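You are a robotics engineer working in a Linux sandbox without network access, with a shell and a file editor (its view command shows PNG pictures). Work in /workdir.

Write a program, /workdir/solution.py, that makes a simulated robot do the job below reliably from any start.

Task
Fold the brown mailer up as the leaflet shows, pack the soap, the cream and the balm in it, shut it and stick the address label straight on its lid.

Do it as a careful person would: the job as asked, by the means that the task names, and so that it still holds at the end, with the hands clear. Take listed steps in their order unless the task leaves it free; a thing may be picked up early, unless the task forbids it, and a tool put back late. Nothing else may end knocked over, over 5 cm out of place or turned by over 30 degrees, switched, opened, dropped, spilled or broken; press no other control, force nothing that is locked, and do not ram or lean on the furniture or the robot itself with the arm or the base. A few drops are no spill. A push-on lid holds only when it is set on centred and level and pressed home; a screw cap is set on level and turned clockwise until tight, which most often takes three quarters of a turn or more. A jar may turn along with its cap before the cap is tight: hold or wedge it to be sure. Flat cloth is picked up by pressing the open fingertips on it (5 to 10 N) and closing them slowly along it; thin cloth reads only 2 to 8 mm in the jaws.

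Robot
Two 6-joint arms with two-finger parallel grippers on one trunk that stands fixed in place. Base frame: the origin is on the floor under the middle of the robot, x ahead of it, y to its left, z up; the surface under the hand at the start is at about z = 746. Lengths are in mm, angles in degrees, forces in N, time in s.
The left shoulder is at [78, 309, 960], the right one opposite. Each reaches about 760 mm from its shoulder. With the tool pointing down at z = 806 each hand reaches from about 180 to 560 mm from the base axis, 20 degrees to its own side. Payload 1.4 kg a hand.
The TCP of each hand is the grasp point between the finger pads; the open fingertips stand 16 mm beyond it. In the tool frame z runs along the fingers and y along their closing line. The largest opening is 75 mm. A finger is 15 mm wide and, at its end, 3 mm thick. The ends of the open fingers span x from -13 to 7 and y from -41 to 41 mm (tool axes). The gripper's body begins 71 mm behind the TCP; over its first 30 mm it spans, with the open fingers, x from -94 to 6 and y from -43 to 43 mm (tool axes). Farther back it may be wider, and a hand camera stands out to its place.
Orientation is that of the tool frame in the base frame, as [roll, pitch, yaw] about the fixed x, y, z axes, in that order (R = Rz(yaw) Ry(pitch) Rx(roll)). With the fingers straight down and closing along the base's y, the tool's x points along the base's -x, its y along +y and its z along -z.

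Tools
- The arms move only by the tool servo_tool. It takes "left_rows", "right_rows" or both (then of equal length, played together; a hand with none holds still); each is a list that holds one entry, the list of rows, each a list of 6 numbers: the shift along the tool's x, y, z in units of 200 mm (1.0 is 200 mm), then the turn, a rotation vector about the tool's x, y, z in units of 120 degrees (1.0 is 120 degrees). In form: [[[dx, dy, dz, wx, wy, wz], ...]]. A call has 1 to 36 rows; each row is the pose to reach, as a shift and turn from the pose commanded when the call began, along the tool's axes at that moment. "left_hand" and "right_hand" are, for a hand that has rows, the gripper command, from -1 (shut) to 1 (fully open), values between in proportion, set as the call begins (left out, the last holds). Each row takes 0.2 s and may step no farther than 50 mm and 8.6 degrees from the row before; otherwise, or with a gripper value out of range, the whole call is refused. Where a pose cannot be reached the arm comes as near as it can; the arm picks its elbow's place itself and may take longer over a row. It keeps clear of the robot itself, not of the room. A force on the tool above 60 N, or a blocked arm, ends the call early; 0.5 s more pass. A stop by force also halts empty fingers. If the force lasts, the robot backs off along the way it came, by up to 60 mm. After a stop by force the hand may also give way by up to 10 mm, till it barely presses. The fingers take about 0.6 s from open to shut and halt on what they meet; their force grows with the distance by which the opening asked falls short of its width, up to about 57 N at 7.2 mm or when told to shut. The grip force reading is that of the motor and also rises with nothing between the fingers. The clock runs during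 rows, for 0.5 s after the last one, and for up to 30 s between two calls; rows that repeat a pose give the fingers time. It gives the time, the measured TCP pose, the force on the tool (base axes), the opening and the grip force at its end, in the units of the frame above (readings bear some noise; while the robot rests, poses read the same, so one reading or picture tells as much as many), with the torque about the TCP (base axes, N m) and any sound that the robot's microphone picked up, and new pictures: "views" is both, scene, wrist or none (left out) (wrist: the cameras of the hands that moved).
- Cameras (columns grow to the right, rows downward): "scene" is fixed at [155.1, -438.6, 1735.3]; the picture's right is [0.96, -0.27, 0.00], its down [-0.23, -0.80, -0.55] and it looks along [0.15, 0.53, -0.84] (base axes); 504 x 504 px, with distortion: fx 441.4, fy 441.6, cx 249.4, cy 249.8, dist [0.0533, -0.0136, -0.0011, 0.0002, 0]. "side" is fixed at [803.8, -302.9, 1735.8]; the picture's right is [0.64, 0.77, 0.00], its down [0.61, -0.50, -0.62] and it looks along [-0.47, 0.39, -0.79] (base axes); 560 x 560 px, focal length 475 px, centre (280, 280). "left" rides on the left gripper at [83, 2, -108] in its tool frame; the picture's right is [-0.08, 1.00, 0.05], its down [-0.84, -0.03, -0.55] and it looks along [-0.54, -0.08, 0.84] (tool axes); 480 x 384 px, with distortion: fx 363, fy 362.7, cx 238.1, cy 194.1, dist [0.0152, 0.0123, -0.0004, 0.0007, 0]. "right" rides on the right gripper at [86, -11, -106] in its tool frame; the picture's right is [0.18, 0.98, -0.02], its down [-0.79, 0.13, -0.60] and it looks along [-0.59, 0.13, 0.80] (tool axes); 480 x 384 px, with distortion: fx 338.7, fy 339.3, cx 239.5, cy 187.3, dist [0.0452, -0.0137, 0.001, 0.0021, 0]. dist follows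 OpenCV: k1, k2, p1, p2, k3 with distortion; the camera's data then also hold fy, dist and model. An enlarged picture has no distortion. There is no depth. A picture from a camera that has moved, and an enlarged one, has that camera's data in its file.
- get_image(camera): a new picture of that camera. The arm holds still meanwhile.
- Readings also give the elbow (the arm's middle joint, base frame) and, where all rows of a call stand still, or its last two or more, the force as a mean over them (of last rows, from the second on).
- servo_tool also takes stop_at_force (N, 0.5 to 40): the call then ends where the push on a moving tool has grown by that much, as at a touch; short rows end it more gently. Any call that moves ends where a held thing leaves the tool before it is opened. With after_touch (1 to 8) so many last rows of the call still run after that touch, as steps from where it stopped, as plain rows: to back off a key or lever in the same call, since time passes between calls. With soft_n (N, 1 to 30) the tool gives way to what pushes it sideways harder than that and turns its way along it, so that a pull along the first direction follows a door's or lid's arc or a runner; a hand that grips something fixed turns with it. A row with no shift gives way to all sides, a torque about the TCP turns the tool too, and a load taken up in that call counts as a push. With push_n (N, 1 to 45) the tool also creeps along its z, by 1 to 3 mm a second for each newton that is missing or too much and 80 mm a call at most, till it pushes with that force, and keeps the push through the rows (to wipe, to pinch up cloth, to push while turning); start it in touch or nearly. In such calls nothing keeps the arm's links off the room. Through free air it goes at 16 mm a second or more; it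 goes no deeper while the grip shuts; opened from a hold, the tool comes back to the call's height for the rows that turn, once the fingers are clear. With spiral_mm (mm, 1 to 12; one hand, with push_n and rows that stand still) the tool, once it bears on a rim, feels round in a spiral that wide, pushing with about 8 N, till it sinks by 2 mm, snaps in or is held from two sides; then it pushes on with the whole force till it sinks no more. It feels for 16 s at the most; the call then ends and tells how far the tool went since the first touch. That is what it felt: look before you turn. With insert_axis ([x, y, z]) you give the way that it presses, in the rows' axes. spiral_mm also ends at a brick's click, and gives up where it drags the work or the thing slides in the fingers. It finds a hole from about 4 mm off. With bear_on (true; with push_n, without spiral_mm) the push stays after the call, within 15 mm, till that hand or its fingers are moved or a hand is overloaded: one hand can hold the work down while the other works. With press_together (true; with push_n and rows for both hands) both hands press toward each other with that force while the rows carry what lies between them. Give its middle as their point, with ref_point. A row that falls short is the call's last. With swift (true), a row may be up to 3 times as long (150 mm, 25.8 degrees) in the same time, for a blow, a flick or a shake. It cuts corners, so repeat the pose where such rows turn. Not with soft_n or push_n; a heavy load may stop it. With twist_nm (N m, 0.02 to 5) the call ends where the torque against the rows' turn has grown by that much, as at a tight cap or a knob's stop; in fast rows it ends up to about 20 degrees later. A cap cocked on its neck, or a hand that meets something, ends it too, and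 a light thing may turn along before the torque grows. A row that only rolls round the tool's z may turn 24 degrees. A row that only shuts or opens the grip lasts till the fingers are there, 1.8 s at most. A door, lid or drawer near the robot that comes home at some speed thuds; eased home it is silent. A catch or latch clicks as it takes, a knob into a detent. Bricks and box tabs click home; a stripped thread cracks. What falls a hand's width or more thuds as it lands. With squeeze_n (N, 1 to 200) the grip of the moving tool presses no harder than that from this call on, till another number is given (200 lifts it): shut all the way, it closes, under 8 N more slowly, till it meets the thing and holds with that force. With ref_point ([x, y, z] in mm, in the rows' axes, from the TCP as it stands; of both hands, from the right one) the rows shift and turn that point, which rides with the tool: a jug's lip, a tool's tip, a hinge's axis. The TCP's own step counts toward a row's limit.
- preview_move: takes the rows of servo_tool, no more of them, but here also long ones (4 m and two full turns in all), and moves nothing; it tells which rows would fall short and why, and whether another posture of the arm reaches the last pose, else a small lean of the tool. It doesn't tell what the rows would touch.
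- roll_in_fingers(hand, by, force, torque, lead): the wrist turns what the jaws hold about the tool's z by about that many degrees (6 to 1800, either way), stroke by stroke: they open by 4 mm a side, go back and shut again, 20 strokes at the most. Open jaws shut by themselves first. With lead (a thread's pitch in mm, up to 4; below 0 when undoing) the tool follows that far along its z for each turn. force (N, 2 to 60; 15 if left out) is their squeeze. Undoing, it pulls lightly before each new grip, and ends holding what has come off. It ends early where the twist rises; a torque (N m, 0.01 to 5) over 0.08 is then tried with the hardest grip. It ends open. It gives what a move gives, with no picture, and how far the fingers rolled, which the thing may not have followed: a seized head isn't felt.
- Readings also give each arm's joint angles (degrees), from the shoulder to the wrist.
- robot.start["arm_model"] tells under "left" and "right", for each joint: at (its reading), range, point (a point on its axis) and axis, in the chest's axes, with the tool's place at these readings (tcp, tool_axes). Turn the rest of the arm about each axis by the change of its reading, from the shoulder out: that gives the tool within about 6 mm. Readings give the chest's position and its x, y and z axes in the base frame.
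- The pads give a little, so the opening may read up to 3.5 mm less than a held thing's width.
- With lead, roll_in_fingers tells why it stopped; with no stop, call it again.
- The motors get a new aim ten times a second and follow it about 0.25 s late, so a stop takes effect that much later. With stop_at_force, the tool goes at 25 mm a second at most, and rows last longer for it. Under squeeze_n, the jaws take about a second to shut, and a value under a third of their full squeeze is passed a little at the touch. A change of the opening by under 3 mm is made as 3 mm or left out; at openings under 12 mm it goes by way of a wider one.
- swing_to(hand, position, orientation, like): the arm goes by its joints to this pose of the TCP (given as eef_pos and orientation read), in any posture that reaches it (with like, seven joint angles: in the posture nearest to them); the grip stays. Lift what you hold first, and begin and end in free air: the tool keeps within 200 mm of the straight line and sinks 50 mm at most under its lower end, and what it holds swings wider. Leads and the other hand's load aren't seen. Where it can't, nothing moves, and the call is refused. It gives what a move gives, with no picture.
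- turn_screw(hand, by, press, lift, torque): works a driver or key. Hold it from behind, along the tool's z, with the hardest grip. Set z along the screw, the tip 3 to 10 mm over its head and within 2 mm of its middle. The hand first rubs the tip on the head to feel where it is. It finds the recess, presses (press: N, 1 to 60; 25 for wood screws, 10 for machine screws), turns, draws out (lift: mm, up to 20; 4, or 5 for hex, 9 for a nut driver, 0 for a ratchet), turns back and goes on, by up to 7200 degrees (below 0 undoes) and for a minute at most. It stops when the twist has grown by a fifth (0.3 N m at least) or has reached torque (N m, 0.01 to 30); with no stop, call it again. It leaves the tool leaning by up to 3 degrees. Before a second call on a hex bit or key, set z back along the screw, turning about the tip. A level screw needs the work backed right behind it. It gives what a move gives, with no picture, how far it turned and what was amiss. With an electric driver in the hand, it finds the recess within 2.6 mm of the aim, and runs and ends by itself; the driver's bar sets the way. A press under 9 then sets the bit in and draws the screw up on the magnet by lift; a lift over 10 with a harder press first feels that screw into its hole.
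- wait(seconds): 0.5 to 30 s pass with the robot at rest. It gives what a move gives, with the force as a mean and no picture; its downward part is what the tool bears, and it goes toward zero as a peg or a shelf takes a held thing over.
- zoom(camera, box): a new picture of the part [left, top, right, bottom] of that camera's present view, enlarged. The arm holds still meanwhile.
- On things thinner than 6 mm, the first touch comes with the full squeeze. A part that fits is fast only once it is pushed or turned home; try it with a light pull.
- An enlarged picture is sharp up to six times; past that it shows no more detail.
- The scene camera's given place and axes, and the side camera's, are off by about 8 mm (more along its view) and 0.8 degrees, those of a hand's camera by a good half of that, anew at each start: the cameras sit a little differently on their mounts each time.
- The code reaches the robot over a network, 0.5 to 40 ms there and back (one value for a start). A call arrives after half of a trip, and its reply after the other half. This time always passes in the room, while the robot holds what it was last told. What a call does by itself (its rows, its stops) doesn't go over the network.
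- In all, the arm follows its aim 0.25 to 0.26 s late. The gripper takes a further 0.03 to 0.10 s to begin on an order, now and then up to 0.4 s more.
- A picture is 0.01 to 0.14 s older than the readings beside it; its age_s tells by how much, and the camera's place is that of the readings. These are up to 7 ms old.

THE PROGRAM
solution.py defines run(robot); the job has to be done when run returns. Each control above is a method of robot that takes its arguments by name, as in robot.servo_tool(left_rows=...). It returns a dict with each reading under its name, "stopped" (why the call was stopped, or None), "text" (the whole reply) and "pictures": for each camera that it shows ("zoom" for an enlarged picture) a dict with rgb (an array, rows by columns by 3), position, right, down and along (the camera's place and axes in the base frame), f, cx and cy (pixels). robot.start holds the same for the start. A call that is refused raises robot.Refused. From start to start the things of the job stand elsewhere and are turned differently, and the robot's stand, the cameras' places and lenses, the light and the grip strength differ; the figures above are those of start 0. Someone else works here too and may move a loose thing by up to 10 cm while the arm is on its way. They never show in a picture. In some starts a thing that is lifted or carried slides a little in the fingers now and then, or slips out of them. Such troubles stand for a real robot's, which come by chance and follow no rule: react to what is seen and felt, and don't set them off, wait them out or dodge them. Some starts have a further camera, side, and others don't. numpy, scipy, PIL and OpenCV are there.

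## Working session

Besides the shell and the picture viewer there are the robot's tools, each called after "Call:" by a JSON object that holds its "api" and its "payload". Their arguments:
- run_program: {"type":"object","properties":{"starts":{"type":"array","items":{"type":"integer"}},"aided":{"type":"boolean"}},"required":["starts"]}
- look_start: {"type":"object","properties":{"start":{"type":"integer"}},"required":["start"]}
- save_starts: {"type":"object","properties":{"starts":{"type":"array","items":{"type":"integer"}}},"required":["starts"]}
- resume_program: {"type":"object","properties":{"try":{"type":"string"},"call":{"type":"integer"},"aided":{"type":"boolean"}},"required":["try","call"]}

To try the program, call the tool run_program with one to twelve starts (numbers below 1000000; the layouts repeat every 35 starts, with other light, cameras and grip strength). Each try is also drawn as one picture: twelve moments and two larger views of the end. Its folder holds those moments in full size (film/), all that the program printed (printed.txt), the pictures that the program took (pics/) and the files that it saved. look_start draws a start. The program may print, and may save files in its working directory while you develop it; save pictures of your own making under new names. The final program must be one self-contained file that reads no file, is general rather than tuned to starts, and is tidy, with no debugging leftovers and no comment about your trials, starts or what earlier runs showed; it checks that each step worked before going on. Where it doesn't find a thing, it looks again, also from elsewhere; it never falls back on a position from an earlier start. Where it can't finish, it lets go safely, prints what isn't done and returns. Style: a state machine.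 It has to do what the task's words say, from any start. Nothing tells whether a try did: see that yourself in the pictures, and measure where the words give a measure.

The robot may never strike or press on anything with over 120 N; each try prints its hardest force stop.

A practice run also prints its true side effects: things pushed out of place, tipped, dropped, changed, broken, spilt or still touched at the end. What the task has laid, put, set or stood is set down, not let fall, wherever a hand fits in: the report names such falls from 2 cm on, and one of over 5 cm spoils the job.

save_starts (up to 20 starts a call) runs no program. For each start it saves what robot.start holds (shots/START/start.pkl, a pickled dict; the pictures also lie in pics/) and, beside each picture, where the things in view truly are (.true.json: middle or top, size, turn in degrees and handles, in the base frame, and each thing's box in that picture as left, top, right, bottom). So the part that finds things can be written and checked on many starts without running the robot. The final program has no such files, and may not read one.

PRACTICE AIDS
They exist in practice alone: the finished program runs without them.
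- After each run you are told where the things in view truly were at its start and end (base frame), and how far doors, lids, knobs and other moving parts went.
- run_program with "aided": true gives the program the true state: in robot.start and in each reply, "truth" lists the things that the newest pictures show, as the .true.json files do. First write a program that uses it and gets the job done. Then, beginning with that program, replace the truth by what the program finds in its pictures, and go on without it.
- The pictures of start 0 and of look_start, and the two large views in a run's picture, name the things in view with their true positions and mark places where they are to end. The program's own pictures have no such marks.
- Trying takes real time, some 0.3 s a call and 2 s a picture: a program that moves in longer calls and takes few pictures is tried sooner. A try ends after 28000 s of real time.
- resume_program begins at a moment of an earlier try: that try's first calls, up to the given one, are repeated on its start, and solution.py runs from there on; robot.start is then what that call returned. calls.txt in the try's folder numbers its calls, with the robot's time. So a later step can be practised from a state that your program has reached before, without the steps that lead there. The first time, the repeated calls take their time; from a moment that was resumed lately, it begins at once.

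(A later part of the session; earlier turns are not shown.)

```bash
cd /workdir && sed -n 1,233p src/f_moves.py
```

```text
from e_survey import *  # DEV


# ---------------------------------------------------------------- planned moves

class Stop:
    """A place for the fingertips, on a face with this normal, while the mailer has these angles."""

    def __init__(self, point, normal, angles, skip=(), lean=180):
        self.point, self.normal, self.angles, self.skip, self.lean = point, normal, angles, skip, lean

    def poses(self, turns, spot=TIP):
        reach = np.abs(self.normal @ turns) @ vec(6.1, 1.9, 0)
        return poses_at(self.point + reach[:, None] * self.normal, turns, spot)


def fork(rim, way, opening, tilt, lean=0.0, out=0.0, up=0.0, depth=0.0):
    """Tool pose astride an edge, which lies so deep on the outer finger's pad. At tilt 90 the fingers
    run along the panel; way tells on which side the camera is."""
    r = rot(EX, -tilt) @ rot(EY, lean) @ leaning(0, 0, 180 if way > 0 else 0)
    return rim @ frame(r, vec(0, out, up) - r @ vec(0, way * opening / 2, TIP[2] - depth))


class Mover(Bench):
    """Moves whose hand orientation is chosen by the room there is."""

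    def strain(self, hand, poses, angles, opening=0.0, skip=(), mate=True, push=np.zeros(3)):
        """Per pose: 0 with ample room, 1 where the arm just touches something or a joint is at its end."""
        arm, poses = self.arms[hand], np.asarray(poses)
        q = arm.posture(poses)[0]
        cost = np.maximum((18 - arm.chain.margin(q)) / 14, (34 - q[:, 2]) / 22)
        cost = np.maximum(cost, (16 - plate_gap(arm, q, opening, push)) / 13)
        near = np.flatnonzero(cost < 1)
        cost[cost >= 1] += 3
        if not len(near):
            return cost
        centres, radii, _ = body_spheres(arm, poses[near], opening)
        want = np.full(len(radii), 20.0)
        spheres = hand_spheres(opening)
        want[:len(spheres)] = np.clip(0.2 * np.hypot(spheres[:, 0], spheres[:, 2] - TIP[2]), 0, 20)
        free = centres[..., 2].copy()
        low = free - radii < 250
        lying = [n for n, t in folded(angles).items() if t[2, 2] > 0.999 and t[2, 3] < 1]
        free[low] = np.minimum(free[low], card_distance(centres[low], self.place, angles, lying + list(skip)))
        for place, half in self.boxes():
            free = np.minimum(free, box_distance(centres, place, half) - 4)
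        lack = ((want - free + radii) / (want + 2.5)).max(-1)
        if mate:
            theirs = self.arms[other(hand)]
            there, their_radii, _ = body_spheres(theirs, theirs.goal, theirs.opening)
            big, bigger = radii > 3, their_radii > 3
            apart = sphere_gap(centres[:, big], radii[big], there[bigger], their_radii[bigger])
            lack = np.maximum(lack, (40 - apart) / 26)
        cost[near] = np.maximum(cost[near], lack)
        return np.maximum(cost, 0)

    def across(self, hand, poses, opening=0.0):
        """Per pose, how far the arm reaches over the mailer's middle, into the other arm's half."""
        centres, radii, _ = body_spheres(self.arms[hand], poses, opening)
        return (radii - SIGN[hand] * apply(inv(self.place), centres)[..., 1]).max(1)

    def plan(self, hand, stops, liking=None, opening=0.0, spot=TIP, turns=None, mate=True):
        """One tool pose per stop, with much room and little turning from one to the next."""
        turns = self.place[:3, :3] @ (LEANINGS if turns is None else turns)
        extra = np.zeros(len(turns)) if liking is None else liking(turns)
        trail, total = [], None
        strains = []  # TRACE
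        for stop in stops:
            poses = stop.poses(turns, spot)
            strain = self.strain(hand, poses, stop.angles, opening, stop.skip, mate)
            good = np.flatnonzero((strain < 1.4) & (-turns[:, 2, 2] >= math.cos(math.radians(stop.lean))))
            if not len(good):
                note("no room at", len(trail), strain.min(), self.strain(hand, poses, stop.angles, opening, stop.skip, False).min())  # TRACE
                raise Failure(f"the {hand} hand has no room for its move")
            q = self.arms[hand].posture(poses[good])[0]
            cost, before = 2 * strain[good] ** 2 / (1.5 - strain[good]) + extra[good], None
            if trail:
                turn = turn_between(turns[good], trail[-1][0][:, :3, :3])
                step = turn / 150 + (turn / 50) ** 2 + 1e3 * (turn > 36)
                step += total + 1e3 * (np.abs(q[:, None, 5] - trail[-1][1][:, 5]) > 70)
                before = step.argmin(1)
                cost = cost + step.min(1)
            total = cost
            trail.append((poses[good], q, before))
            strains.append(strain[good])  # TRACE
        if total.min() > 1e3:
            raise Failure(f"the {hand} hand has no room for its move")
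        i, path = total.argmin(), []
        worst = []  # TRACE
        for poses, _, before in trail[::-1]:
            path.append(poses[i])
            worst.append(strains.pop()[i])  # TRACE
            i = None if before is None else before[i]
        note("plan", hand, [lean_of(inv(self.place) @ p) for p in path[::-1]], np.array(worst[::-1]))  # TRACE
        return path[::-1]

    def choose(self, hand, options, stages, mate=True, skip=()):
        """The option whose poses have most room. Each stage is (pose of an option, angles, opening)."""
        strains = np.array([self.strain(hand, [pose(*o) for _, o in options], angles, opening, skip, mate)
                            for pose, angles, opening in stages])
        worst = strains.max(0)
        best = np.argmin(worst ** 2 + 0.2 * strains.mean(0) + 5 * (worst >= 1) + [cost for cost, _ in options])
        note("choose", hand, options[best][1], strains[:, best])  # TRACE
        if worst[best] >= 0.8: k = stages[strains[:, best].argmax()]; "MOCK" in globals() and draw(self, {hand: k[0](*options[best][1])}, k[1], {hand: k[2]}); note(why(self, hand, k[0](*options[best][1]), k[1], k[2], skip))  # TRACE
        if worst[best] >= 1.3:
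            raise Failure(f"the {hand} hand has no room for its move")
        return options[best][1]

    def lookout(self, hand, points, way, distance):
        """A pose from which the hand's camera sees the points clear of the fingers, from about this way and distance."""
        arm = self.arms[hand]
        eye = arm.eye()
        sight = eye[:3, :3] @ unit(vec(0, -0.2, 1))
        off = np.degrees(np.arccos(np.clip(-(LEANINGS @ sight) @ unit(way), -1, 1)))
        turns, off = LEANINGS[off < 50], off[off < 50]
        scales, middle = (1, 0.8, 1.3), (points.min(0) + points.max(0)) / 2
        poses = np.vstack([poses_at(middle, turns, eye[:3, 3] + k * distance * sight) for k in scales])
        q = arm.posture(poses)[0]
        cost = np.concatenate([(off / 20) ** 2 + 3 * abs(k - 1) for k in scales])
        cost += np.linalg.norm((q - arm.q) * LEVER, axis=1) / 500 + 1e3 * ((arm.chain.margin(q) < 6) | (q[:, 2] < 20))
        eyes, tip = poses @ eye, apply(inv(eye), TIP)
        x, y, z = np.moveaxis((points - eyes[:, None, :3, 3]) @ eyes[:, :3, :3], -1, 0)
        behind_fingers = np.abs(x / z - tip[0] / tip[2]) < 0.05 + 0.75 * (y / z - tip[1] / tip[2])
        cost += 6 * ((np.abs(x) > 0.62 * z) | (np.abs(y) > 0.49 * z) | behind_fingers).mean(1)
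        for part in np.array_split(np.argsort(cost)[:600], 10):
            good = part[(self.room(hand, poses[part], arm.opening).min(-1) > 25) & (cost[part] < 1e3)]
            if len(good):
                return poses[good[0]]
        raise Failure(f"the {hand} hand has no room to look")

    def panel(self, name, angles=None):
        return self.place @ folded(self.angles if angles is None else angles)[name]

    def face(self, panel, point, angles=None):
        """Where a point of a panel lies, and the normal of the panel's inner face."""
        t = self.panel(panel, angles)
        return apply(t, point), t[:3, 2]

    def rim(self, panel, point, heading, angles=None):
        """A frame on a panel's edge: x along the edge, y outward, z off the inner face."""
        return self.panel(panel, angles) @ placed(*point, heading - 90)

    def shape(self, changes):
        return {**self.angles, **changes}

    def hold(self, hand, u, spots, force, shapes=(), opening=0.0, height=THICK):
        """Press the mailer on the table at one of these spots across it, clear of the shapes that it is to take.

        Open fingers keep it from turning.
        """
        arm, outboard = self.arms[hand], abs(spots[0]) > WIDTH
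        if outboard:
            self.angles.update({f"{hand} {part}": 0.0 for part in ("outer", "top", "inner")})
        turns = self.place[:3, :3] @ (STANCES if opening else LEANINGS[LEANINGS[:, 2, 2] < -0.7])
        poses = np.vstack([Stop(apply(self.place, (u, v, height)), EZ, self.angles).poses(turns) for v in spots])
        strain = np.max([self.strain(hand, poses, self.shape(a), opening, (), False, -force * EZ)
                         for a in shapes or [{}]], 0)
        across = self.across(hand, poses, opening)
        cost = 3 * strain ** 2 + across / 60 + 2 * (1 + poses[:, 2, 2])
        lead = np.abs(arm.lead(arm.posture(poses)[0], -force * EZ)).max(1)
        # The fingertips skid away under a wrist that gives too much.
        cost += (np.maximum(lead - (21 if opening else 12), 0) / 4) ** 2
        pose = poses[cost.argmin()]
        note("hold", hand, u, spots[cost.argmin() // len(turns)], force, lean_of(inv(self.place) @ pose), strain[cost.argmin()], "lead", lead[cost.argmin()], "across", across[cost.argmin()])  # TRACE
        if strain[cost.argmin()] >= 0.9: note(why(self, hand, pose, self.shape((shapes or [{}])[-1]), opening)); "MOCK" in globals() and draw(self, {hand: pose}, self.shape((shapes or [{}])[-1]), {hand: opening})  # TRACE
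        if strain[cost.argmin()] >= 1.3:
            raise Failure(f"the {hand} hand has no room to hold the mailer")
        raised = math.tan(math.radians(self.angles["bottom" if u > -DEPTH else "front"])) * abs(u + DEPTH)
        self.release(hand)
        self.go(hand, shifted(pose, (20 + raised) * EZ), opening, [shifted(pose, 0.7 * raised * EZ)], 40)
        self.holds[hand] = "flap" if outboard else "face"
        self.shove(hand, [pose], [-force / 2 * EZ], 20)
        self.rig.press(hand, -force * EZ, 6)

    def slide(self, nook, outward, places, opposite=(-1, -1, 1)):
        """Close two fingertips in on the mailer, at this point and its opposite, and slide it through these places."""
        stages = [self.place]
        for place in places:
            a, n = stages[-1], steps_between(stages[-1], place, 7, 2.0)
            stages += [blend(a, place, (i + 1) / n) for i in range(n)]
        stages = [blend(*stages[:2], k) for k in (0, 0.15, 0.5)] + stages[1:] + stages[-1:] * 2
        paths, pushes, clear, down = {}, {}, {}, 1.7 * (nook[2] == 0)
        for hand, s in SIGN.items():
            turns = np.array([leaning(h, t, 180 - s * k) for t in (0, 8, 16, 24, 32)
                              for h in range(0, 360 if t else 1, 30) for k in (0, 30, 60, 90)])
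            middle, flip = stages[len(stages) // 2][:3, :3], np.maximum(opposite, s)

            def at(place, out=0.0):
                point = apply(place, (nook + out * (outward + 30 * EZ)) * flip)
                return Stop(point, EZ, self.angles).poses(place[:3, :3] @ middle.T @ turns)

            checks = [at(p) for p in stages[::4]] + [at(stages[0], 1), at(stages[-1], 1)]
            strain = np.max([self.strain(hand, poses, self.angles, 0, PANELS if i else (), bool(paths) and not i)
                             for i, poses in enumerate(checks)], 0)
            over = np.maximum(self.across(hand, checks[0]) + 25, 0)
            best = np.argmin(3 * strain ** 2 + 8 * turns[:, 2, 2] + turns[:, 0, 0] / 2 + over / 20)
            note("slide", hand, lean_of(turns[best]), strain[best], over[best])  # TRACE
            if strain[best] >= 1.3:
                raise Failure(f"the {hand} hand has no room to slide the mailer")
            path = paths[hand] = [at(p)[best] for p in stages]
            drags = [unit(b[:3, 3] - a[:3, 3] + 3 * EZ) * vec(1, 1, 0) for a, b in zip(path, path[1:])]
            pushes[hand] = np.array([down * (drag - EZ) - (0.5 if down else 2.5) * p[:3, :3] @ unit(flip * outward)
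                                     for drag, p in zip(drags, stages)])
            clear[hand] = [shifted(path[i], stages[i][:3, :3] @ (flip * outward)) for i in (0, -1)]
            self.go(hand, shifted(clear[hand][0], 20 * EZ), 0, clear[hand][:1], 40)
        self.rig.play({h: clear[h][:1] + through(clear[h][0], paths[h][:1], 25) for h in HANDS}, None,
                      {h: np.linspace(-down * EZ, pushes[h][0] + down / 4 * EZ, 5) for h in HANDS})
        count, extra = len(stages) - 1, {hand: np.zeros(3) for hand in HANDS}
        for rows in np.array_split(np.arange(count - 1), math.ceil(count / 4)) + [[count - 1]]:
            self.rig.play({h: [paths[h][i + 1] for i in rows] for h in HANDS}, None, {h: pushes[h][rows] + extra[h] for h in HANDS})
            extra = {h: np.clip(extra[h] + 0.5 * self.arms[h].lag() * vec(1, 1, 0), -3, 3) for h in HANDS}
            for h in paths: st(self, "slide %s" % extra[h], h)  # TRACE
        self.place = stages[-1]
        self.rig.play({h: [shifted(blend(paths[h][-1], clear[h][1], k), 30 * k * k * EZ) for k in (0, 0.3, 0.6, 1)] for h in HANDS})

    def lift_off(self, hand, height=25):
        self.rig.press(hand, np.zeros(3), 2)
        self.rig.line(hand, [shifted(self.arms[hand].goal, height * EZ)], 60)

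    def release(self, hand):
        """End this hand's hold on the mailer, if it has one."""
        hold = self.holds.pop(hand, None)
        if hold in ("face", "flap"):
            self.lift_off(hand, 14)
        elif hold == "corner":
            self.rig.press(hand, np.zeros(3), 2)
            self.rig.grip(hand, 75)
            self.rig.line(hand, [backed(self.arms[hand].goal, 65)], 60)
        elif hold:
            self.rig.press(hand, np.zeros(3), 1)
            self.rig.grip(hand, 30, 2)
            self.rig.line(hand, [shifted(self.arms[hand].goal, (HEIGHT + 16 - self.arms[hand].tip[2]) * EZ)])
```

```bash
cd /workdir && python3 tools/ps.py 121_start277 4 380 772 789 806 815 821 842 846 850 && cp view/a.png view/c.png; python3 tools/ps.py 121_start280 4 380 601 607 608 609 613 615 631 632 && cp view/a.png view/b.png; python3 tools/ps.py 121_start285 4 380 588 594 595 596 600 602 609 613; python3 tools/picmap.py 121_start277 791 800
```

```text
791:s3.1 792:854_zoom 793:855_zoom 794:s9.4 795:857_right 796:858_zoom 797:859_zoom 798:s1.9 799:s3.9 800:862_zoom
```

View /workdir/view/c.png

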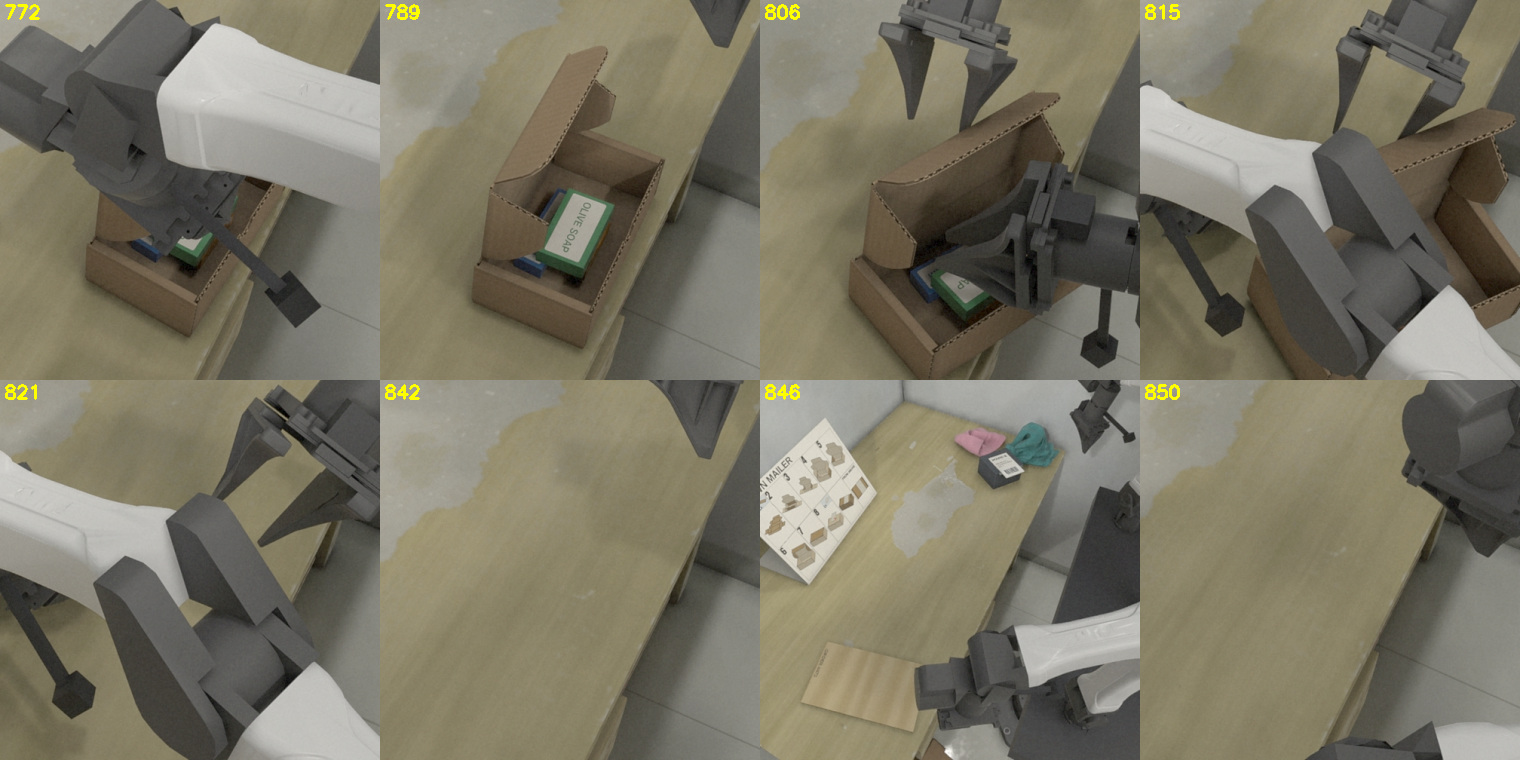

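View /workdir/view/b.png

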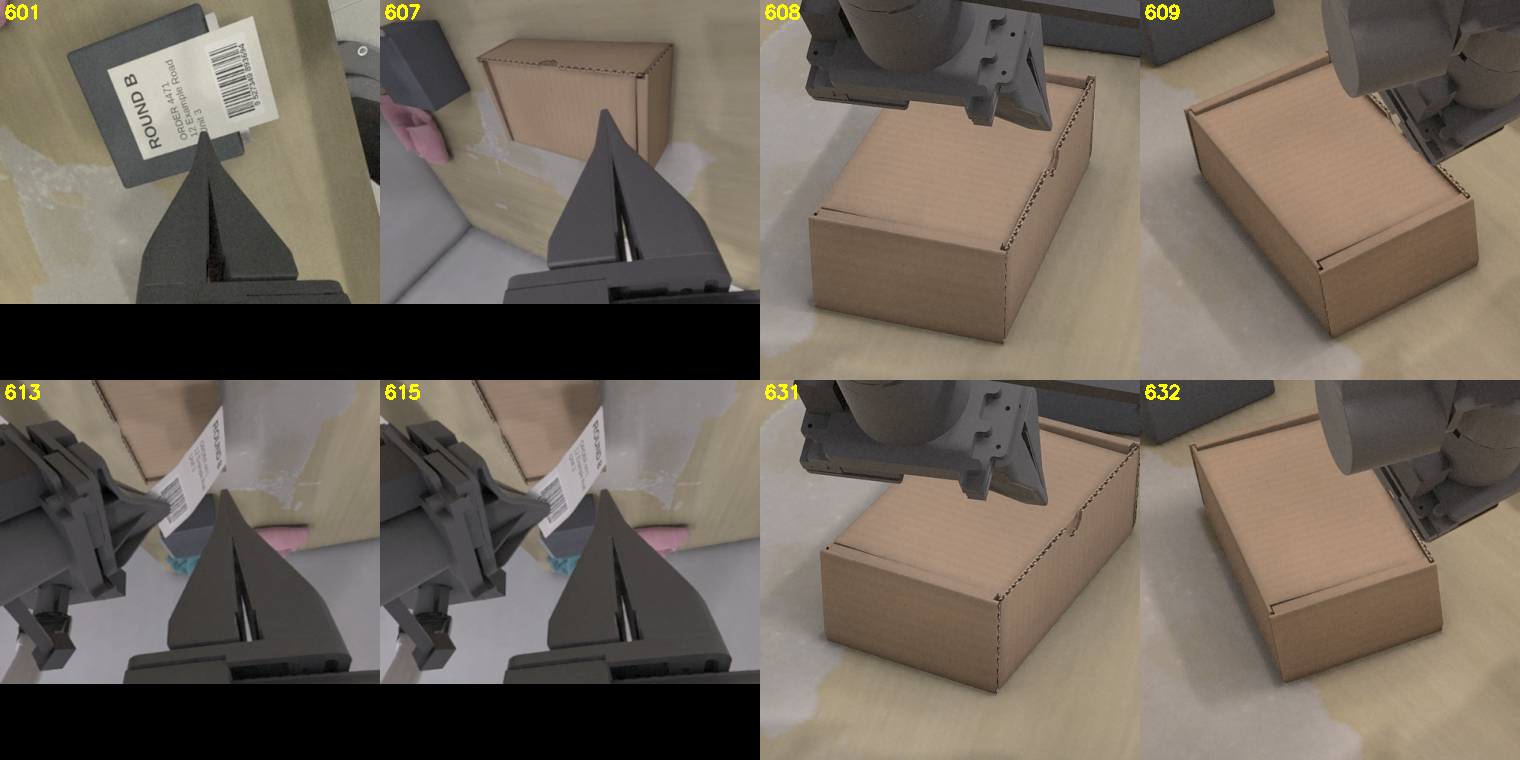

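View /workdir/view/a.png

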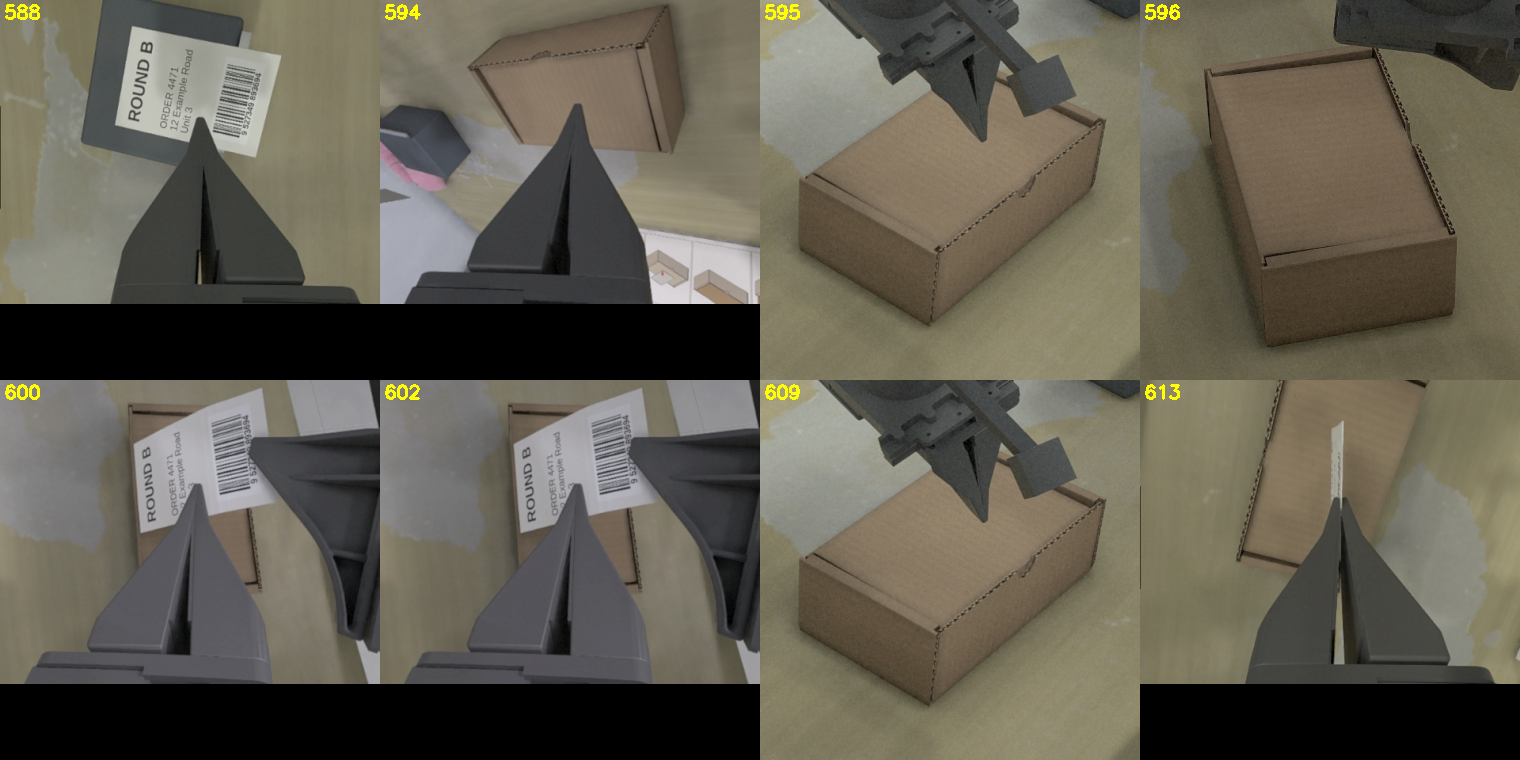

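```bash
cd /workdir && grep -n "^def fit_label" -B3 -A52 src/*.py | cut -d- -f3- | cut -c1-150; grep -n "    def views" -A22 src/*.py | cut -d- -f3-;  grep -n "    def find_label" -A22 src/*.py | cut -d- -f3-; grep -n "^LABEL" src/*.py; cat tools/labfit.py
```

```text
    return place @ placed(*x), ((np.abs(misfit) < 2) & (weight > 0)).reshape(4, -1).mean(1)


src/g_sight.py:116:def fit_label(view, tint, plane, guesses=()):
    """The label's place, if it shows lying about in this plane."""
    guesses = list(guesses)
    for hull in white_patches(view, tint, 3):
        middle, size, yaw = cv2.minAreaRect(view.on_plane(hull, inv(plane) @ view.pose, 0)[:, :2].astype(np.float32))
        if np.abs(np.sort(size) - 2 * LABEL[1::-1] - 4).max() < 20:
            guesses.append(plane @ placed(*middle, wrap(yaw + 90 * (size[1] > size[0]), 180)))
    fits = [trace_label(view, tint, guess) for guess in guesses]
    DEV["label fits"] = fits  # TRACE
    fits = [(place, shares.mean()) for place, shares in fits if shares.mean() > 0.62]
    return Block(max(fits, key=lambda fit: fit[1])[0], LABEL) if fits else None


def fit_leaflet(view, tint, beyond):
    """A block for the leaflet's stand: its foot is the near edge of a large white patch."""
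    clear = cv2.erode(view.free, np.ones((5, 5)), borderValue=0)
    for hull in white_patches(view, tint, 7):
        rim = np.vstack([np.linspace(a, b, 2 + int(np.linalg.norm(b - a) / 3)) for a, b in zip(hull, np.roll(hull, 1, 0))])
        rim = view.on_plane(rim[(view.rays(rim, view.pose)[:, 2] < -0.2) & (sample(clear, rim) > 0.99)], view.pose, 0)
        if cv2.contourArea(hull) < 8000 or not len(rim) or rim[:, 0].min() < beyond:
            continue
        turned = {yaw: rim @ rot(EZ, yaw) for yaw in range(-24, 25)}
        feet = {yaw: p[p[:, 0] < p[:, 0].min() + 5] for yaw, p in turned.items()}
        lengths = {yaw: 8 * len(np.unique(foot[:, 1] // 8)) for yaw, foot in feet.items()}
        yaw = max(lengths, key=lengths.get)
        if lengths[yaw] > 140:
            return Block(placed(0, 0, yaw) @ frame(p=feet[yaw].mean(0) + 98 * EX), vec(100, 300, 220))
    return None


class Looker(Mover):
    """Finds things with the hands' cameras, from one viewpoint after another."""

    def views(self, hand, spots):
        """Pictures of each (points, way toward the camera, distance) that the hand can look at."""
        for points, way, distance in spots:
            try:
                view = self.peer(hand, self.lookout(hand, points, vec(*way), distance))
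            except Failure as trouble:
                note("no view:", trouble)  # TRACE
                continue
            yield view

    def beside(self, side):
        """Spots that cover the table on one side of the mailer."""
        x, y = self.place[:2, 3]
        return [(CORNERS * (110, 110, 0) + ((x + 420) / 2 + dx, 0.6 * y + SIGN[side] * dy, 20), (-0.15 - dx / 400, 0, 1), 440)
                for dx, dy in ((0, 390), (90, 330), (-80, 470), (80, 500), (-80, 300), (0, 560), (150, 420), (0, 220))]

    def around(self, block, distance):
        """Spots for a close look at a thing, and for wider ones in case it has been moved."""
        return [(corners(block) + (dx, dy, 0), (-0.15, -dy / 300, 1), k * distance)
                for dx, dy, k in ((0, 0, 1), (0, 0, 1.6), (50, 60, 1.6), (-50, -60, 1.6))]
src/g_sight.py:149:    def views(self, hand, spots):
        """Pictures of each (points, way toward the camera, distance) that the hand can look at."""
        for points, way, distance in spots:
            try:
                view = self.peer(hand, self.lookout(hand, points, vec(*way), distance))
            except Failure as trouble:
                note("no view:", trouble)  # TRACE
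                continue
            yield view

    def beside(self, side):
        """Spots that cover the table on one side of the mailer."""
        x, y = self.place[:2, 3]
        return [(CORNERS * (110, 110, 0) + ((x + 420) / 2 + dx, 0.6 * y + SIGN[side] * dy, 20), (-0.15 - dx / 400, 0, 1), 440)
                for dx, dy in ((0, 390), (90, 330), (-80, 470), (80, 500), (-80, 300), (0, 560), (150, 420), (0, 220))]

    def around(self, block, distance):
        """Spots for a close look at a thing, and for wider ones in case it has been moved."""
        return [(corners(block) + (dx, dy, 0), (-0.15, -dy / 300, 1), k * distance)
                for dx, dy, k in ((0, 0, 1), (0, 0, 1.6), (50, 60, 1.6), (-50, -60, 1.6))]

    def spot_cartons(self, view):
        """Note the cartons that show whole in this view, and give their names."""
src/g_sight.py:227:    def find_label(self, spots):
        for view in self.views("right", spots):
            label = fit_label(view, self.arms["right"].tint, frame(p=FEEDER_HEIGHT * EZ))
            if label:
                self.label = self.obstacles["label"] = label
                self.obstacles["feeder"] = Block(label.place @ frame(p=(28, 0, -40)), vec(58, 60, 37))
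                self.obstacles["right"] = Block(placed(400, label.place[1, 3] - 430, 0), vec(400, 300, 85))
                check(self, "address label", label)  # TRACE
                return
        raise Failure("the label cannot be found")

    def find_leaflet(self, hand):
        rear = apply(self.place, cut_edges({})[0])[:, 0].max()
        middle = vec(max(rear, 620), self.place[1, 3] / 2, 0)
        spots = [(middle + CORNERS * (50, 170, 0) + (dx, dy, 0), (-1, 0.3 * SIGN[hand], 1.3), 480)
                 for dx, dy in ((80, 0), (140, 0), (80, -120), (80, 120))]
        for view in self.views(hand, spots):
            leaflet = fit_leaflet(view, self.arms[hand].tint, rear - 90)
            if leaflet:
                self.obstacles["leaflet"] = leaflet
                note("leaflet", apply(leaflet.place, (-100, 0, 0)), heading_of(leaflet.place), "rear", rear)  # TRACE
                return
        raise Failure("the leaflet cannot be found")
src/g_sight.py:9:LABEL = vec(57, 38, 0)
import sys,glob,re; sys.path.insert(0,'/workdir/tools')
from ctx import ctx
from logs import load
for d in sorted(sum((glob.glob('/workdir/runs/%s*'%p) for p in sys.argv[2:]),[])):
    try: T=open(d+'/notes.txt').read()
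    except: continue
    m=re.findall(r'\[(\d+) \d+s\] == CHECKPOINT stick',T)
    if not m: continue
    name=d.split('/')[-1]; g,job=ctx(name+'/ck_%s.pkl'%m[-1],'Job'); globals().update(g); L={e['n']:e for e in load(name)}; out=[]
    for n,kind in re.findall(r'\[(\d+) \d+s\] (held label|found address|label seen)',T):
        if kind[0] not in sys.argv[1]: continue
        e=L[int(n)]; hand='left' if kind[0]=='h' else 'right'; arm=job.arms[hand]
        arm.q,arm.slack,arm.opening=e['q'][hand]
        v=arm.view(e['reply']['pictures'][hand]); v.pose=e['pose'][hand]@e['eye'][hand]
        if kind[0]=='h':
            tilt=int(re.findall(r'label plan \(.*?\) \d+ (\d+)',T)[-1]); slope = 90 - tilt + DROOP * math.cos(math.radians(100 - tilt))
            plane=e['place'] @ frame(rot(EY, slope), (LABEL[0], 0, HEIGHT + 42)) @ frame(p=-LABEL * EX); G=[plane@placed(k,0,0) for k in (0,14)]
        elif kind[0]=='f': plane=frame(p=FEEDER_HEIGHT*EZ); G=[]
        else: plane=e['place']@frame(p=(0,0,HEIGHT+2)); G=[plane]
        r=fit_label(v,arm.tint,plane,G)
        F=sorted({(tuple((inv(plane)@p)[:3,3].round().astype(int).tolist()),''.join('%x'%round(15*k) for k in s)) for p,s in DEV['label fits']})
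        out.append(kind[0]+' '+(str((inv(plane)@r.place)[:3,3]) if r else 'None')+' '+' '.join('%s%s'%(str(a[::2]).replace(' ',''),b) for a,b in F))
    print(name[-3:],' | '.join(out))
```

```bash
cd /workdir && sed -n 558,569p runs/121_start280/calls.txt; grep -n "    def glance" -A16 src/e_survey.py | cut -d- -f2-; cat tools/ctx.py; grep -h "glance" runs/09[389]_*/notes.txt | cut -c1-130 | head -12; grep -n "    def go" -A32 src/d_plan.py | cut -d- -f2-; grep -n "    def room" -A22 src/d_plan.py | cut -d- -f2-; grep -n "^def plate_gap" -A12 src/*.py | cut -d- -f3-; grep -n "^def white_patches" -A14 src/g_sight.py | cut -d- -f2-; grep -H "CHECKPOINT lid\|CHECKPOINT stick\|label plan" runs/099_start210/notes.txt runs/09*_start{213,178,207}/notes.txt 2>/dev/null | cut -c1-110; python3 tools/ps.py 121_start283 3 380 545 546 553
```

```text
558 1083.5 s servo_tool
559 1086.2 s servo_tool
560 1088.8 s servo_tool
561 1092.2 s servo_tool
562 1093.0 s swing_to
563 1093.7 s servo_tool
564 1095.1 s servo_tool
565 1098.3 s servo_tool
566 1099.5 s servo_tool
567 1100.8 s servo_tool
568 1104.8 s servo_tool
569 1107.4 s servo_tool
"""ctx(ck) -> namespace of the dev build and a revived job (no robot)"""
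import sys,glob,pickle,zlib,base64
def ctx(ck,cls='Mover',extra=''):
    s='\n'.join(l for f in sorted(glob.glob('/workdir/src/[a-z]_*.py')) for l in open(f).read().split('\n') if not l.endswith('# DEV'))
    g={'__name__':'sol'}; exec(compile(s+'\n'+extra,'all.py','exec'),g); open('/tmp/all.py','w').write(s)
    g['CHECKPOINT']=base64.b64encode(zlib.compress(open('/workdir/runs/'+ck,'rb').read()))
    class R: start={h+'_joint angles':[0]*7 for h in ('left','right')}; Refused=KeyError
    return g,g['revive'](g[cls],R)
[460 882s] glance False TRUE lid=4 tuck flap=108
[469 900s] glance False TRUE lid=26 tuck flap=113
[475 905s] glance False TRUE lid=45 tuck flap=115
[501 933s] glance False TRUE lid=2 tuck flap=104
[510 950s] glance False TRUE lid=32 tuck flap=107
[516 955s] glance False TRUE lid=50 tuck flap=108
[496 970s] glance False TRUE lid=1 tuck flap=113
[506 990s] glance True TRUE lid=23 tuck flap=116
[514 999s] glance False TRUE lid=44 tuck flap=116
[465 897s] glance False TRUE lid=2 tuck flap=109
[474 913s] glance False TRUE lid=30 tuck flap=101
[480 918s] glance True TRUE lid=48 tuck flap=104
src/d_plan.py:43:def plate_gap(arm, q, opening, push=np.zeros(3)):
    """Room left before the robot would refuse these postures as too near its own mounting plate."""
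    tools = arm.chain.links(q + arm.lead(q, push))[0]
    hand = hand_spheres(opening)
    hand = np.vstack([hand[hand[:, 3] > 6], (-44, 0, -175, 38)])
    centres = hand[:, :3] @ np.swapaxes(tools[..., :3, :3], -1, -2) + tools[..., None, :3, 3]
    plate = frame(p=arm.chain.points[0] * vec(1, 0, 1) - 80 * EZ)
    return (box_distance(centres, plate, vec(126, 430, 36)) - hand[:, 3]).min(-1)


def sphere_gap(a, ra, b, rb):
    """Least gap between two sets of spheres; leading axes broadcast."""
    a, b = a.astype(np.float32), b.astype(np.float32)
39:def white_patches(view, tint, link):
    """Outlines of white patches, the brightest first."""
    for brightness in (0.6, 0.42, 0.25, 0.1):
        yield from patches(cv2.morphologyEx(coloured(view, tint, "paper", brightness), cv2.MORPH_OPEN, np.ones((3, 3))), link)


def fit_carton(view, tint, name, floor=BOARD):
    """The carton, flat or on its side, whose outline matches a patch of its colour, if one shows whole."""
    clear = cv2.erode(view.free, np.ones((5, 5)), borderValue=0)
    ways = np.array([polar(1, a) for a in range(0, 360, 10)]).T
    length, broad = CARTONS[name]
    for hull in patches(coloured(view, tint, name), 9):
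        if sample(clear, hull).min() < 0.99:
            continue
        for width, height in ((broad, CARTON_HEIGHT), (CARTON_HEIGHT, broad)):
runs/099_start210/notes.txt:[581 1072s] == CHECKPOINT lid TRUE lid=2
runs/099_start210/notes.txt:[635 1169s] label plan (1, 20) 40 55 0 0.74
runs/099_start210/notes.txt:[638 1178s] == CHECKPOINT stick TRUE 
```

View /workdir/view/a.png

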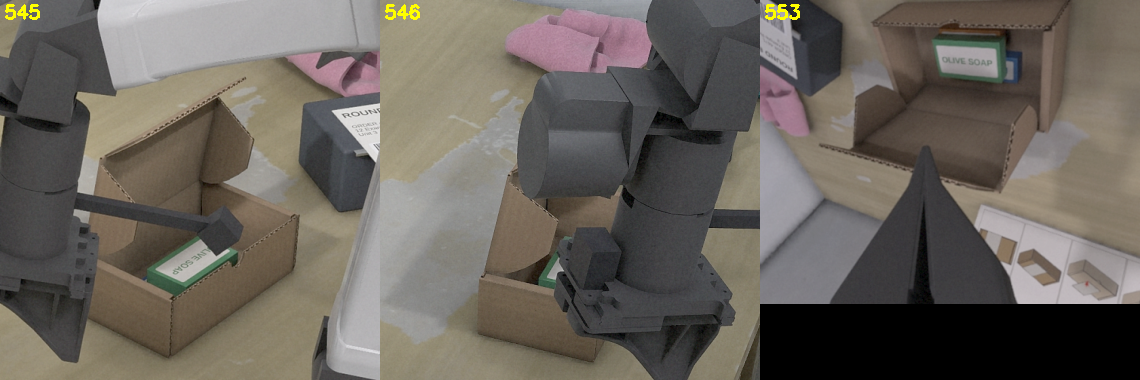

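```bash
cd /workdir && grep -h -A16 "    def glance" src/*.py; grep -h -A34 "    def go(" src/*.py; grep -h -A20 "    def room" src/*.py; grep -h -A14 "^def why" src/z_dev.py | cut -c1-200; cat > /tmp/t1.py <<'E'
import sys; sys.path.insert(0,'/workdir/tools')
from ctx import ctx
g,job=ctx('099_start210/ck_581.pkl','Job'); globals().update(g)
print(job.place[:2,3],{k:round(v) for k,v in job.angles.items() if k in('lid','back','left wing','tuck')})
job.obstacles={}
def S(x,y,yaw,lid,wing):
    job.place=placed(x,y,yaw); job.angles.update({'lid':lid,'left wing':wing})
    s=np.array([job.strain('left',[job.below_tuck('left',b,wing,k) for b in range(72,87,2)],job.shape({'tuck':114}),26,['left wing'],False) for k in (0,34)])
    return s.max(0).min()
for lid,wing in ((0,88),(-8,88),(8,88),(0,84),(0,94),(-8,84),(8,84)):
    print('lid',lid,'wing',wing,' | '.join('y%d: '%y+' '.join('%.1f'%S(x,y,2,lid,wing) for x in (400,415,430,445,460)) for y in (0,15,35,55,65)))
E
python3 /tmp/t1.py; python3 - <<'E'
import glob,re,collections
c=collections.Counter()
for f in glob.glob('/workdir/runs/09[389]_*/notes.txt'):
    G=re.findall(r'glance (\w+)',open(f).read()); c[''.join(x[0] for x in G)]+=1
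print(c)
E
```

```text
    def glance(self, hand, changes):
        """Measure these folds while the hands stay where they are."""
        angles = self.shape(changes)
        doubts = {n: 15 if n in changes else float(n != "bottom") for n in PANELS}
        sightings = [self.sighting(self.rig.picture(hand), [other(hand)], 2.0)]
        begin_look(self); DEV["first"] -= 1  # TRACE
        seen = Estimate(self.place, angles, doubts, sightings + self.overviews(apply(self.place, 1.15 * cut_edges(angles)[0]))).fit()
        end_look(self, hand, tuple(changes), seen); note("glance", seen.vague().any(), tr("lid", "tuck flap"))  # TRACE
        return seen if seen.share() > 0.5 else None

    def look(self, hand, *panels):
        """Measure the mailer's place and folds. This hand looks from more sides until it is sure of these panels."""
        sightings, best = [], None
        begin_look(self)  # TRACE
        for x, y in ((-0.5, 0.7), (-0.9, 0.1), (0.2, 0.7), (-0.2, -0.2)):
            rims = [apply(self.panel(n), np.pad(PANELS[n].outline, ((0, 0), (0, 1)))) for n in ("bottom", "front", *panels)]
            spot = np.vstack(rims), self.place[:3, :3] @ (x, SIGN[hand] * y, 1), 330
    def go(self, hand, target, grip=None, then=(), speed=60):
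        """Travel to the target, then on along straight lines through the poses in then."""
        arm = self.arms[hand]
        target = arm.relaxed(target, 2)
        path = self.route(hand, target, max(arm.opening, grip or 0))
        if grip is not None and grip < arm.opening - 6 and self.room(hand, arm.goal, 0).min() < 12:
            # The fingers may still be astride something: they shut once they are away from it.
            self.rig.play({hand: path})
            path = [target] * 2
        if then:
            path += [target] + through(target, then, speed)
        self.rig.play({hand: path}, None if grip is None else {hand: grip})

    def peer(self, hand, pose):
        """The hand camera's picture from this pose, once the arm has come to rest."""
        self.go(hand, pose, 0, [pose])
        return self.rig.picture(hand)

    def rest_pose(self, hand):
        return self.arms[hand].true_pose(vec(-35, -8, 112, 68, 90, 0), 0.0)

    def park(self, hand):
        self.go(hand, self.rest_pose(hand), 0)

    def make_way(self, hand):
        """The other hand draws back, unless it holds the mailer."""
        mate = other(hand)
        if mate not in self.holds and steps_between(self.arms[mate].goal, self.rest_pose(mate), 20, 10) > 1:
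            self.park(mate)

    def find_blank(self):
        """Place the flat blank by the fixed cameras, and those cameras by the blank."""
        found = {}
        for camera in self.rig.fixed:
            view = self.rig.picture(camera)
    def room(self, hand, poses, opening=0.0):
        """Per pose, the room (mm) to the table, each thing on it, the other arm and the joints' ends.

        The fingertips' room to the mailer is also given by itself, as they may stand astride a wall.
        """
        arm, mate = self.arms[hand], self.arms[other(hand)]
        centres, radii, margin = body_spheres(arm, poses, opening, True)
        theirs, their_radii, _ = body_spheres(mate, mate.pose, mate.opening)
        free = [centres[..., 2]] + [box_distance(centres, place, half) for place, half in self.boxes()]
        if self.place is not None:
            card = card_distance(centres, self.place, self.angles)
            free += [card, card + 100 * (radii > 4)]
        return np.stack([(f - radii).min(-1) for f in free]
                        + [6 * margin, sphere_gap(centres, radii, theirs, their_radii) - 22,
                           plate_gap(arm, arm.posture(poses)[0], opening)], -1)

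    def route(self, hand, target, opening):
        """Row poses through free air to the target; it goes over or round what is in the way."""
        arm = self.arms[hand]
        start = arm.goal
        ends = np.minimum(12.0, self.room(hand, [start, target], opening) - 1.5)
def why(job, hand, pose, angles, opening=0.0, skip=()):
    arm = job.arms[hand]; q = arm.posture(pose)[0]; c, r, m = body_spheres(arm, pose, opening)
    t = job.arms[other(hand)]; tc, tr_, _ = body_spheres(t, t.goal, t.opening); big = r > 3
    card = {n: (card_distance(c[big], job.place, angles, [k for k in PANELS if k != n]) - r[big]).min() for n in PANELS if n not in skip}
    n = min(card, key=card.get)
    box = [int((box_distance(c, *b) - r).min()) for b in job.boxes()]
    return 'q%s margin %.0f plate %.0f table %.0f mate %.0f %s %.0f boxes %s' % (q.round().astype(int), m, plate_gap(arm, q, opening), (c[big, 2] - r[big]).min(), sphere_gap(c, r, tc, tr_), n, card[n]
def thing(name):
    for t in DEV['truth'] or []:
        if t['name'] == name: return t
def lab(name='address label'): return ' '.join(str(v) for k, v in (thing(name) or {}).items() if k not in ('name', 'box', 'size'))
def shots(job, p, size=90):
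    for c in job.rig.fixed: job.rig.close_up(c, p + size * np.r_[np.eye(3), -np.eye(3)])
def enter(job):
    if DEV.get('state') != job.state or job.shaken: checkpoint(job, ' '.join(job.state))
[407.6  10. ] {'back': 90, 'lid': 0, 'tuck': 49, 'left wing': 97}
lid 0 wing 88 y0: 0.0 0.0 0.0 0.0 0.0 | y15: 0.0 0.0 0.0 0.0 0.0 | y35: 0.2 0.1 0.1 0.0 0.0 | y55: 0.4 0.3 0.1 0.1 0.1 | y65: 0.4 0.3 0.3 0.1 0.1
lid -8 wing 88 y0: 0.0 0.0 0.0 0.0 0.0 | y15: 0.0 0.0 0.0 0.0 0.0 | y35: 0.0 0.0 0.0 0.0 0.0 | y55: 0.1 0.0 0.0 0.0 0.0 | y65: 0.1 0.0 0.0 0.0 0.0
lid 8 wing 88 y0: 0.4 0.4 0.4 0.4 0.4 | y15: 0.5 0.4 0.4 0.4 0.4 | y35: 0.8 0.7 0.6 0.6 0.5 | y55: 4.0 1.0 0.9 0.8 0.7 | y65: 4.2 4.1 4.0 0.9 0.8
lid 0 wing 84 y0: 0.0 0.0 0.0 0.0 0.0 | y15: 0.1 0.0 0.0 0.0 0.0 | y35: 0.3 0.1 0.0 0.0 0.0 | y55: 0.5 0.3 0.1 0.0 0.0 | y65: 0.6 0.4 0.2 0.1 0.0
lid 0 wing 94 y0: 0.1 0.1 0.1 0.0 0.0 | y15: 0.2 0.2 0.2 0.2 0.1 | y35: 0.2 0.2 0.2 0.2 0.2 | y55: 0.3 0.3 0.3 0.2 0.2 | y65: 0.3 0.3 0.3 0.3 0.3
lid -8 wing 84 y0: 0.0 0.0 0.0 0.0 0.0 | y15: 0.0 0.0 0.0 0.0 0.0 | y35: 0.0 0.0 0.0 0.0 0.0 | y55: 0.1 0.0 0.0 0.0 0.0 | y65: 0.1 0.0 0.0 0.0 0.0
lid 8 wing 84 y0: 0.6 0.5 0.5 0.4 0.4 | y15: 0.8 0.7 0.7 0.6 0.5 | y35: 4.0 1.0 0.9 0.8 0.7 | y55: 4.3 4.3 4.2 4.1 0.9 | y65: 4.5 4.4 4.3 4.2 4.0
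Counter({'FFF': 16, '': 5, 'FFFF': 5, 'FFFT': 2, 'FFFFF': 1, 'FFTT': 1, 'FFFFFF': 1, 'FFFFT': 1, 'FFTF': 1, 'FTF': 1, 'TFF': 1, 'FFT': 1})
```

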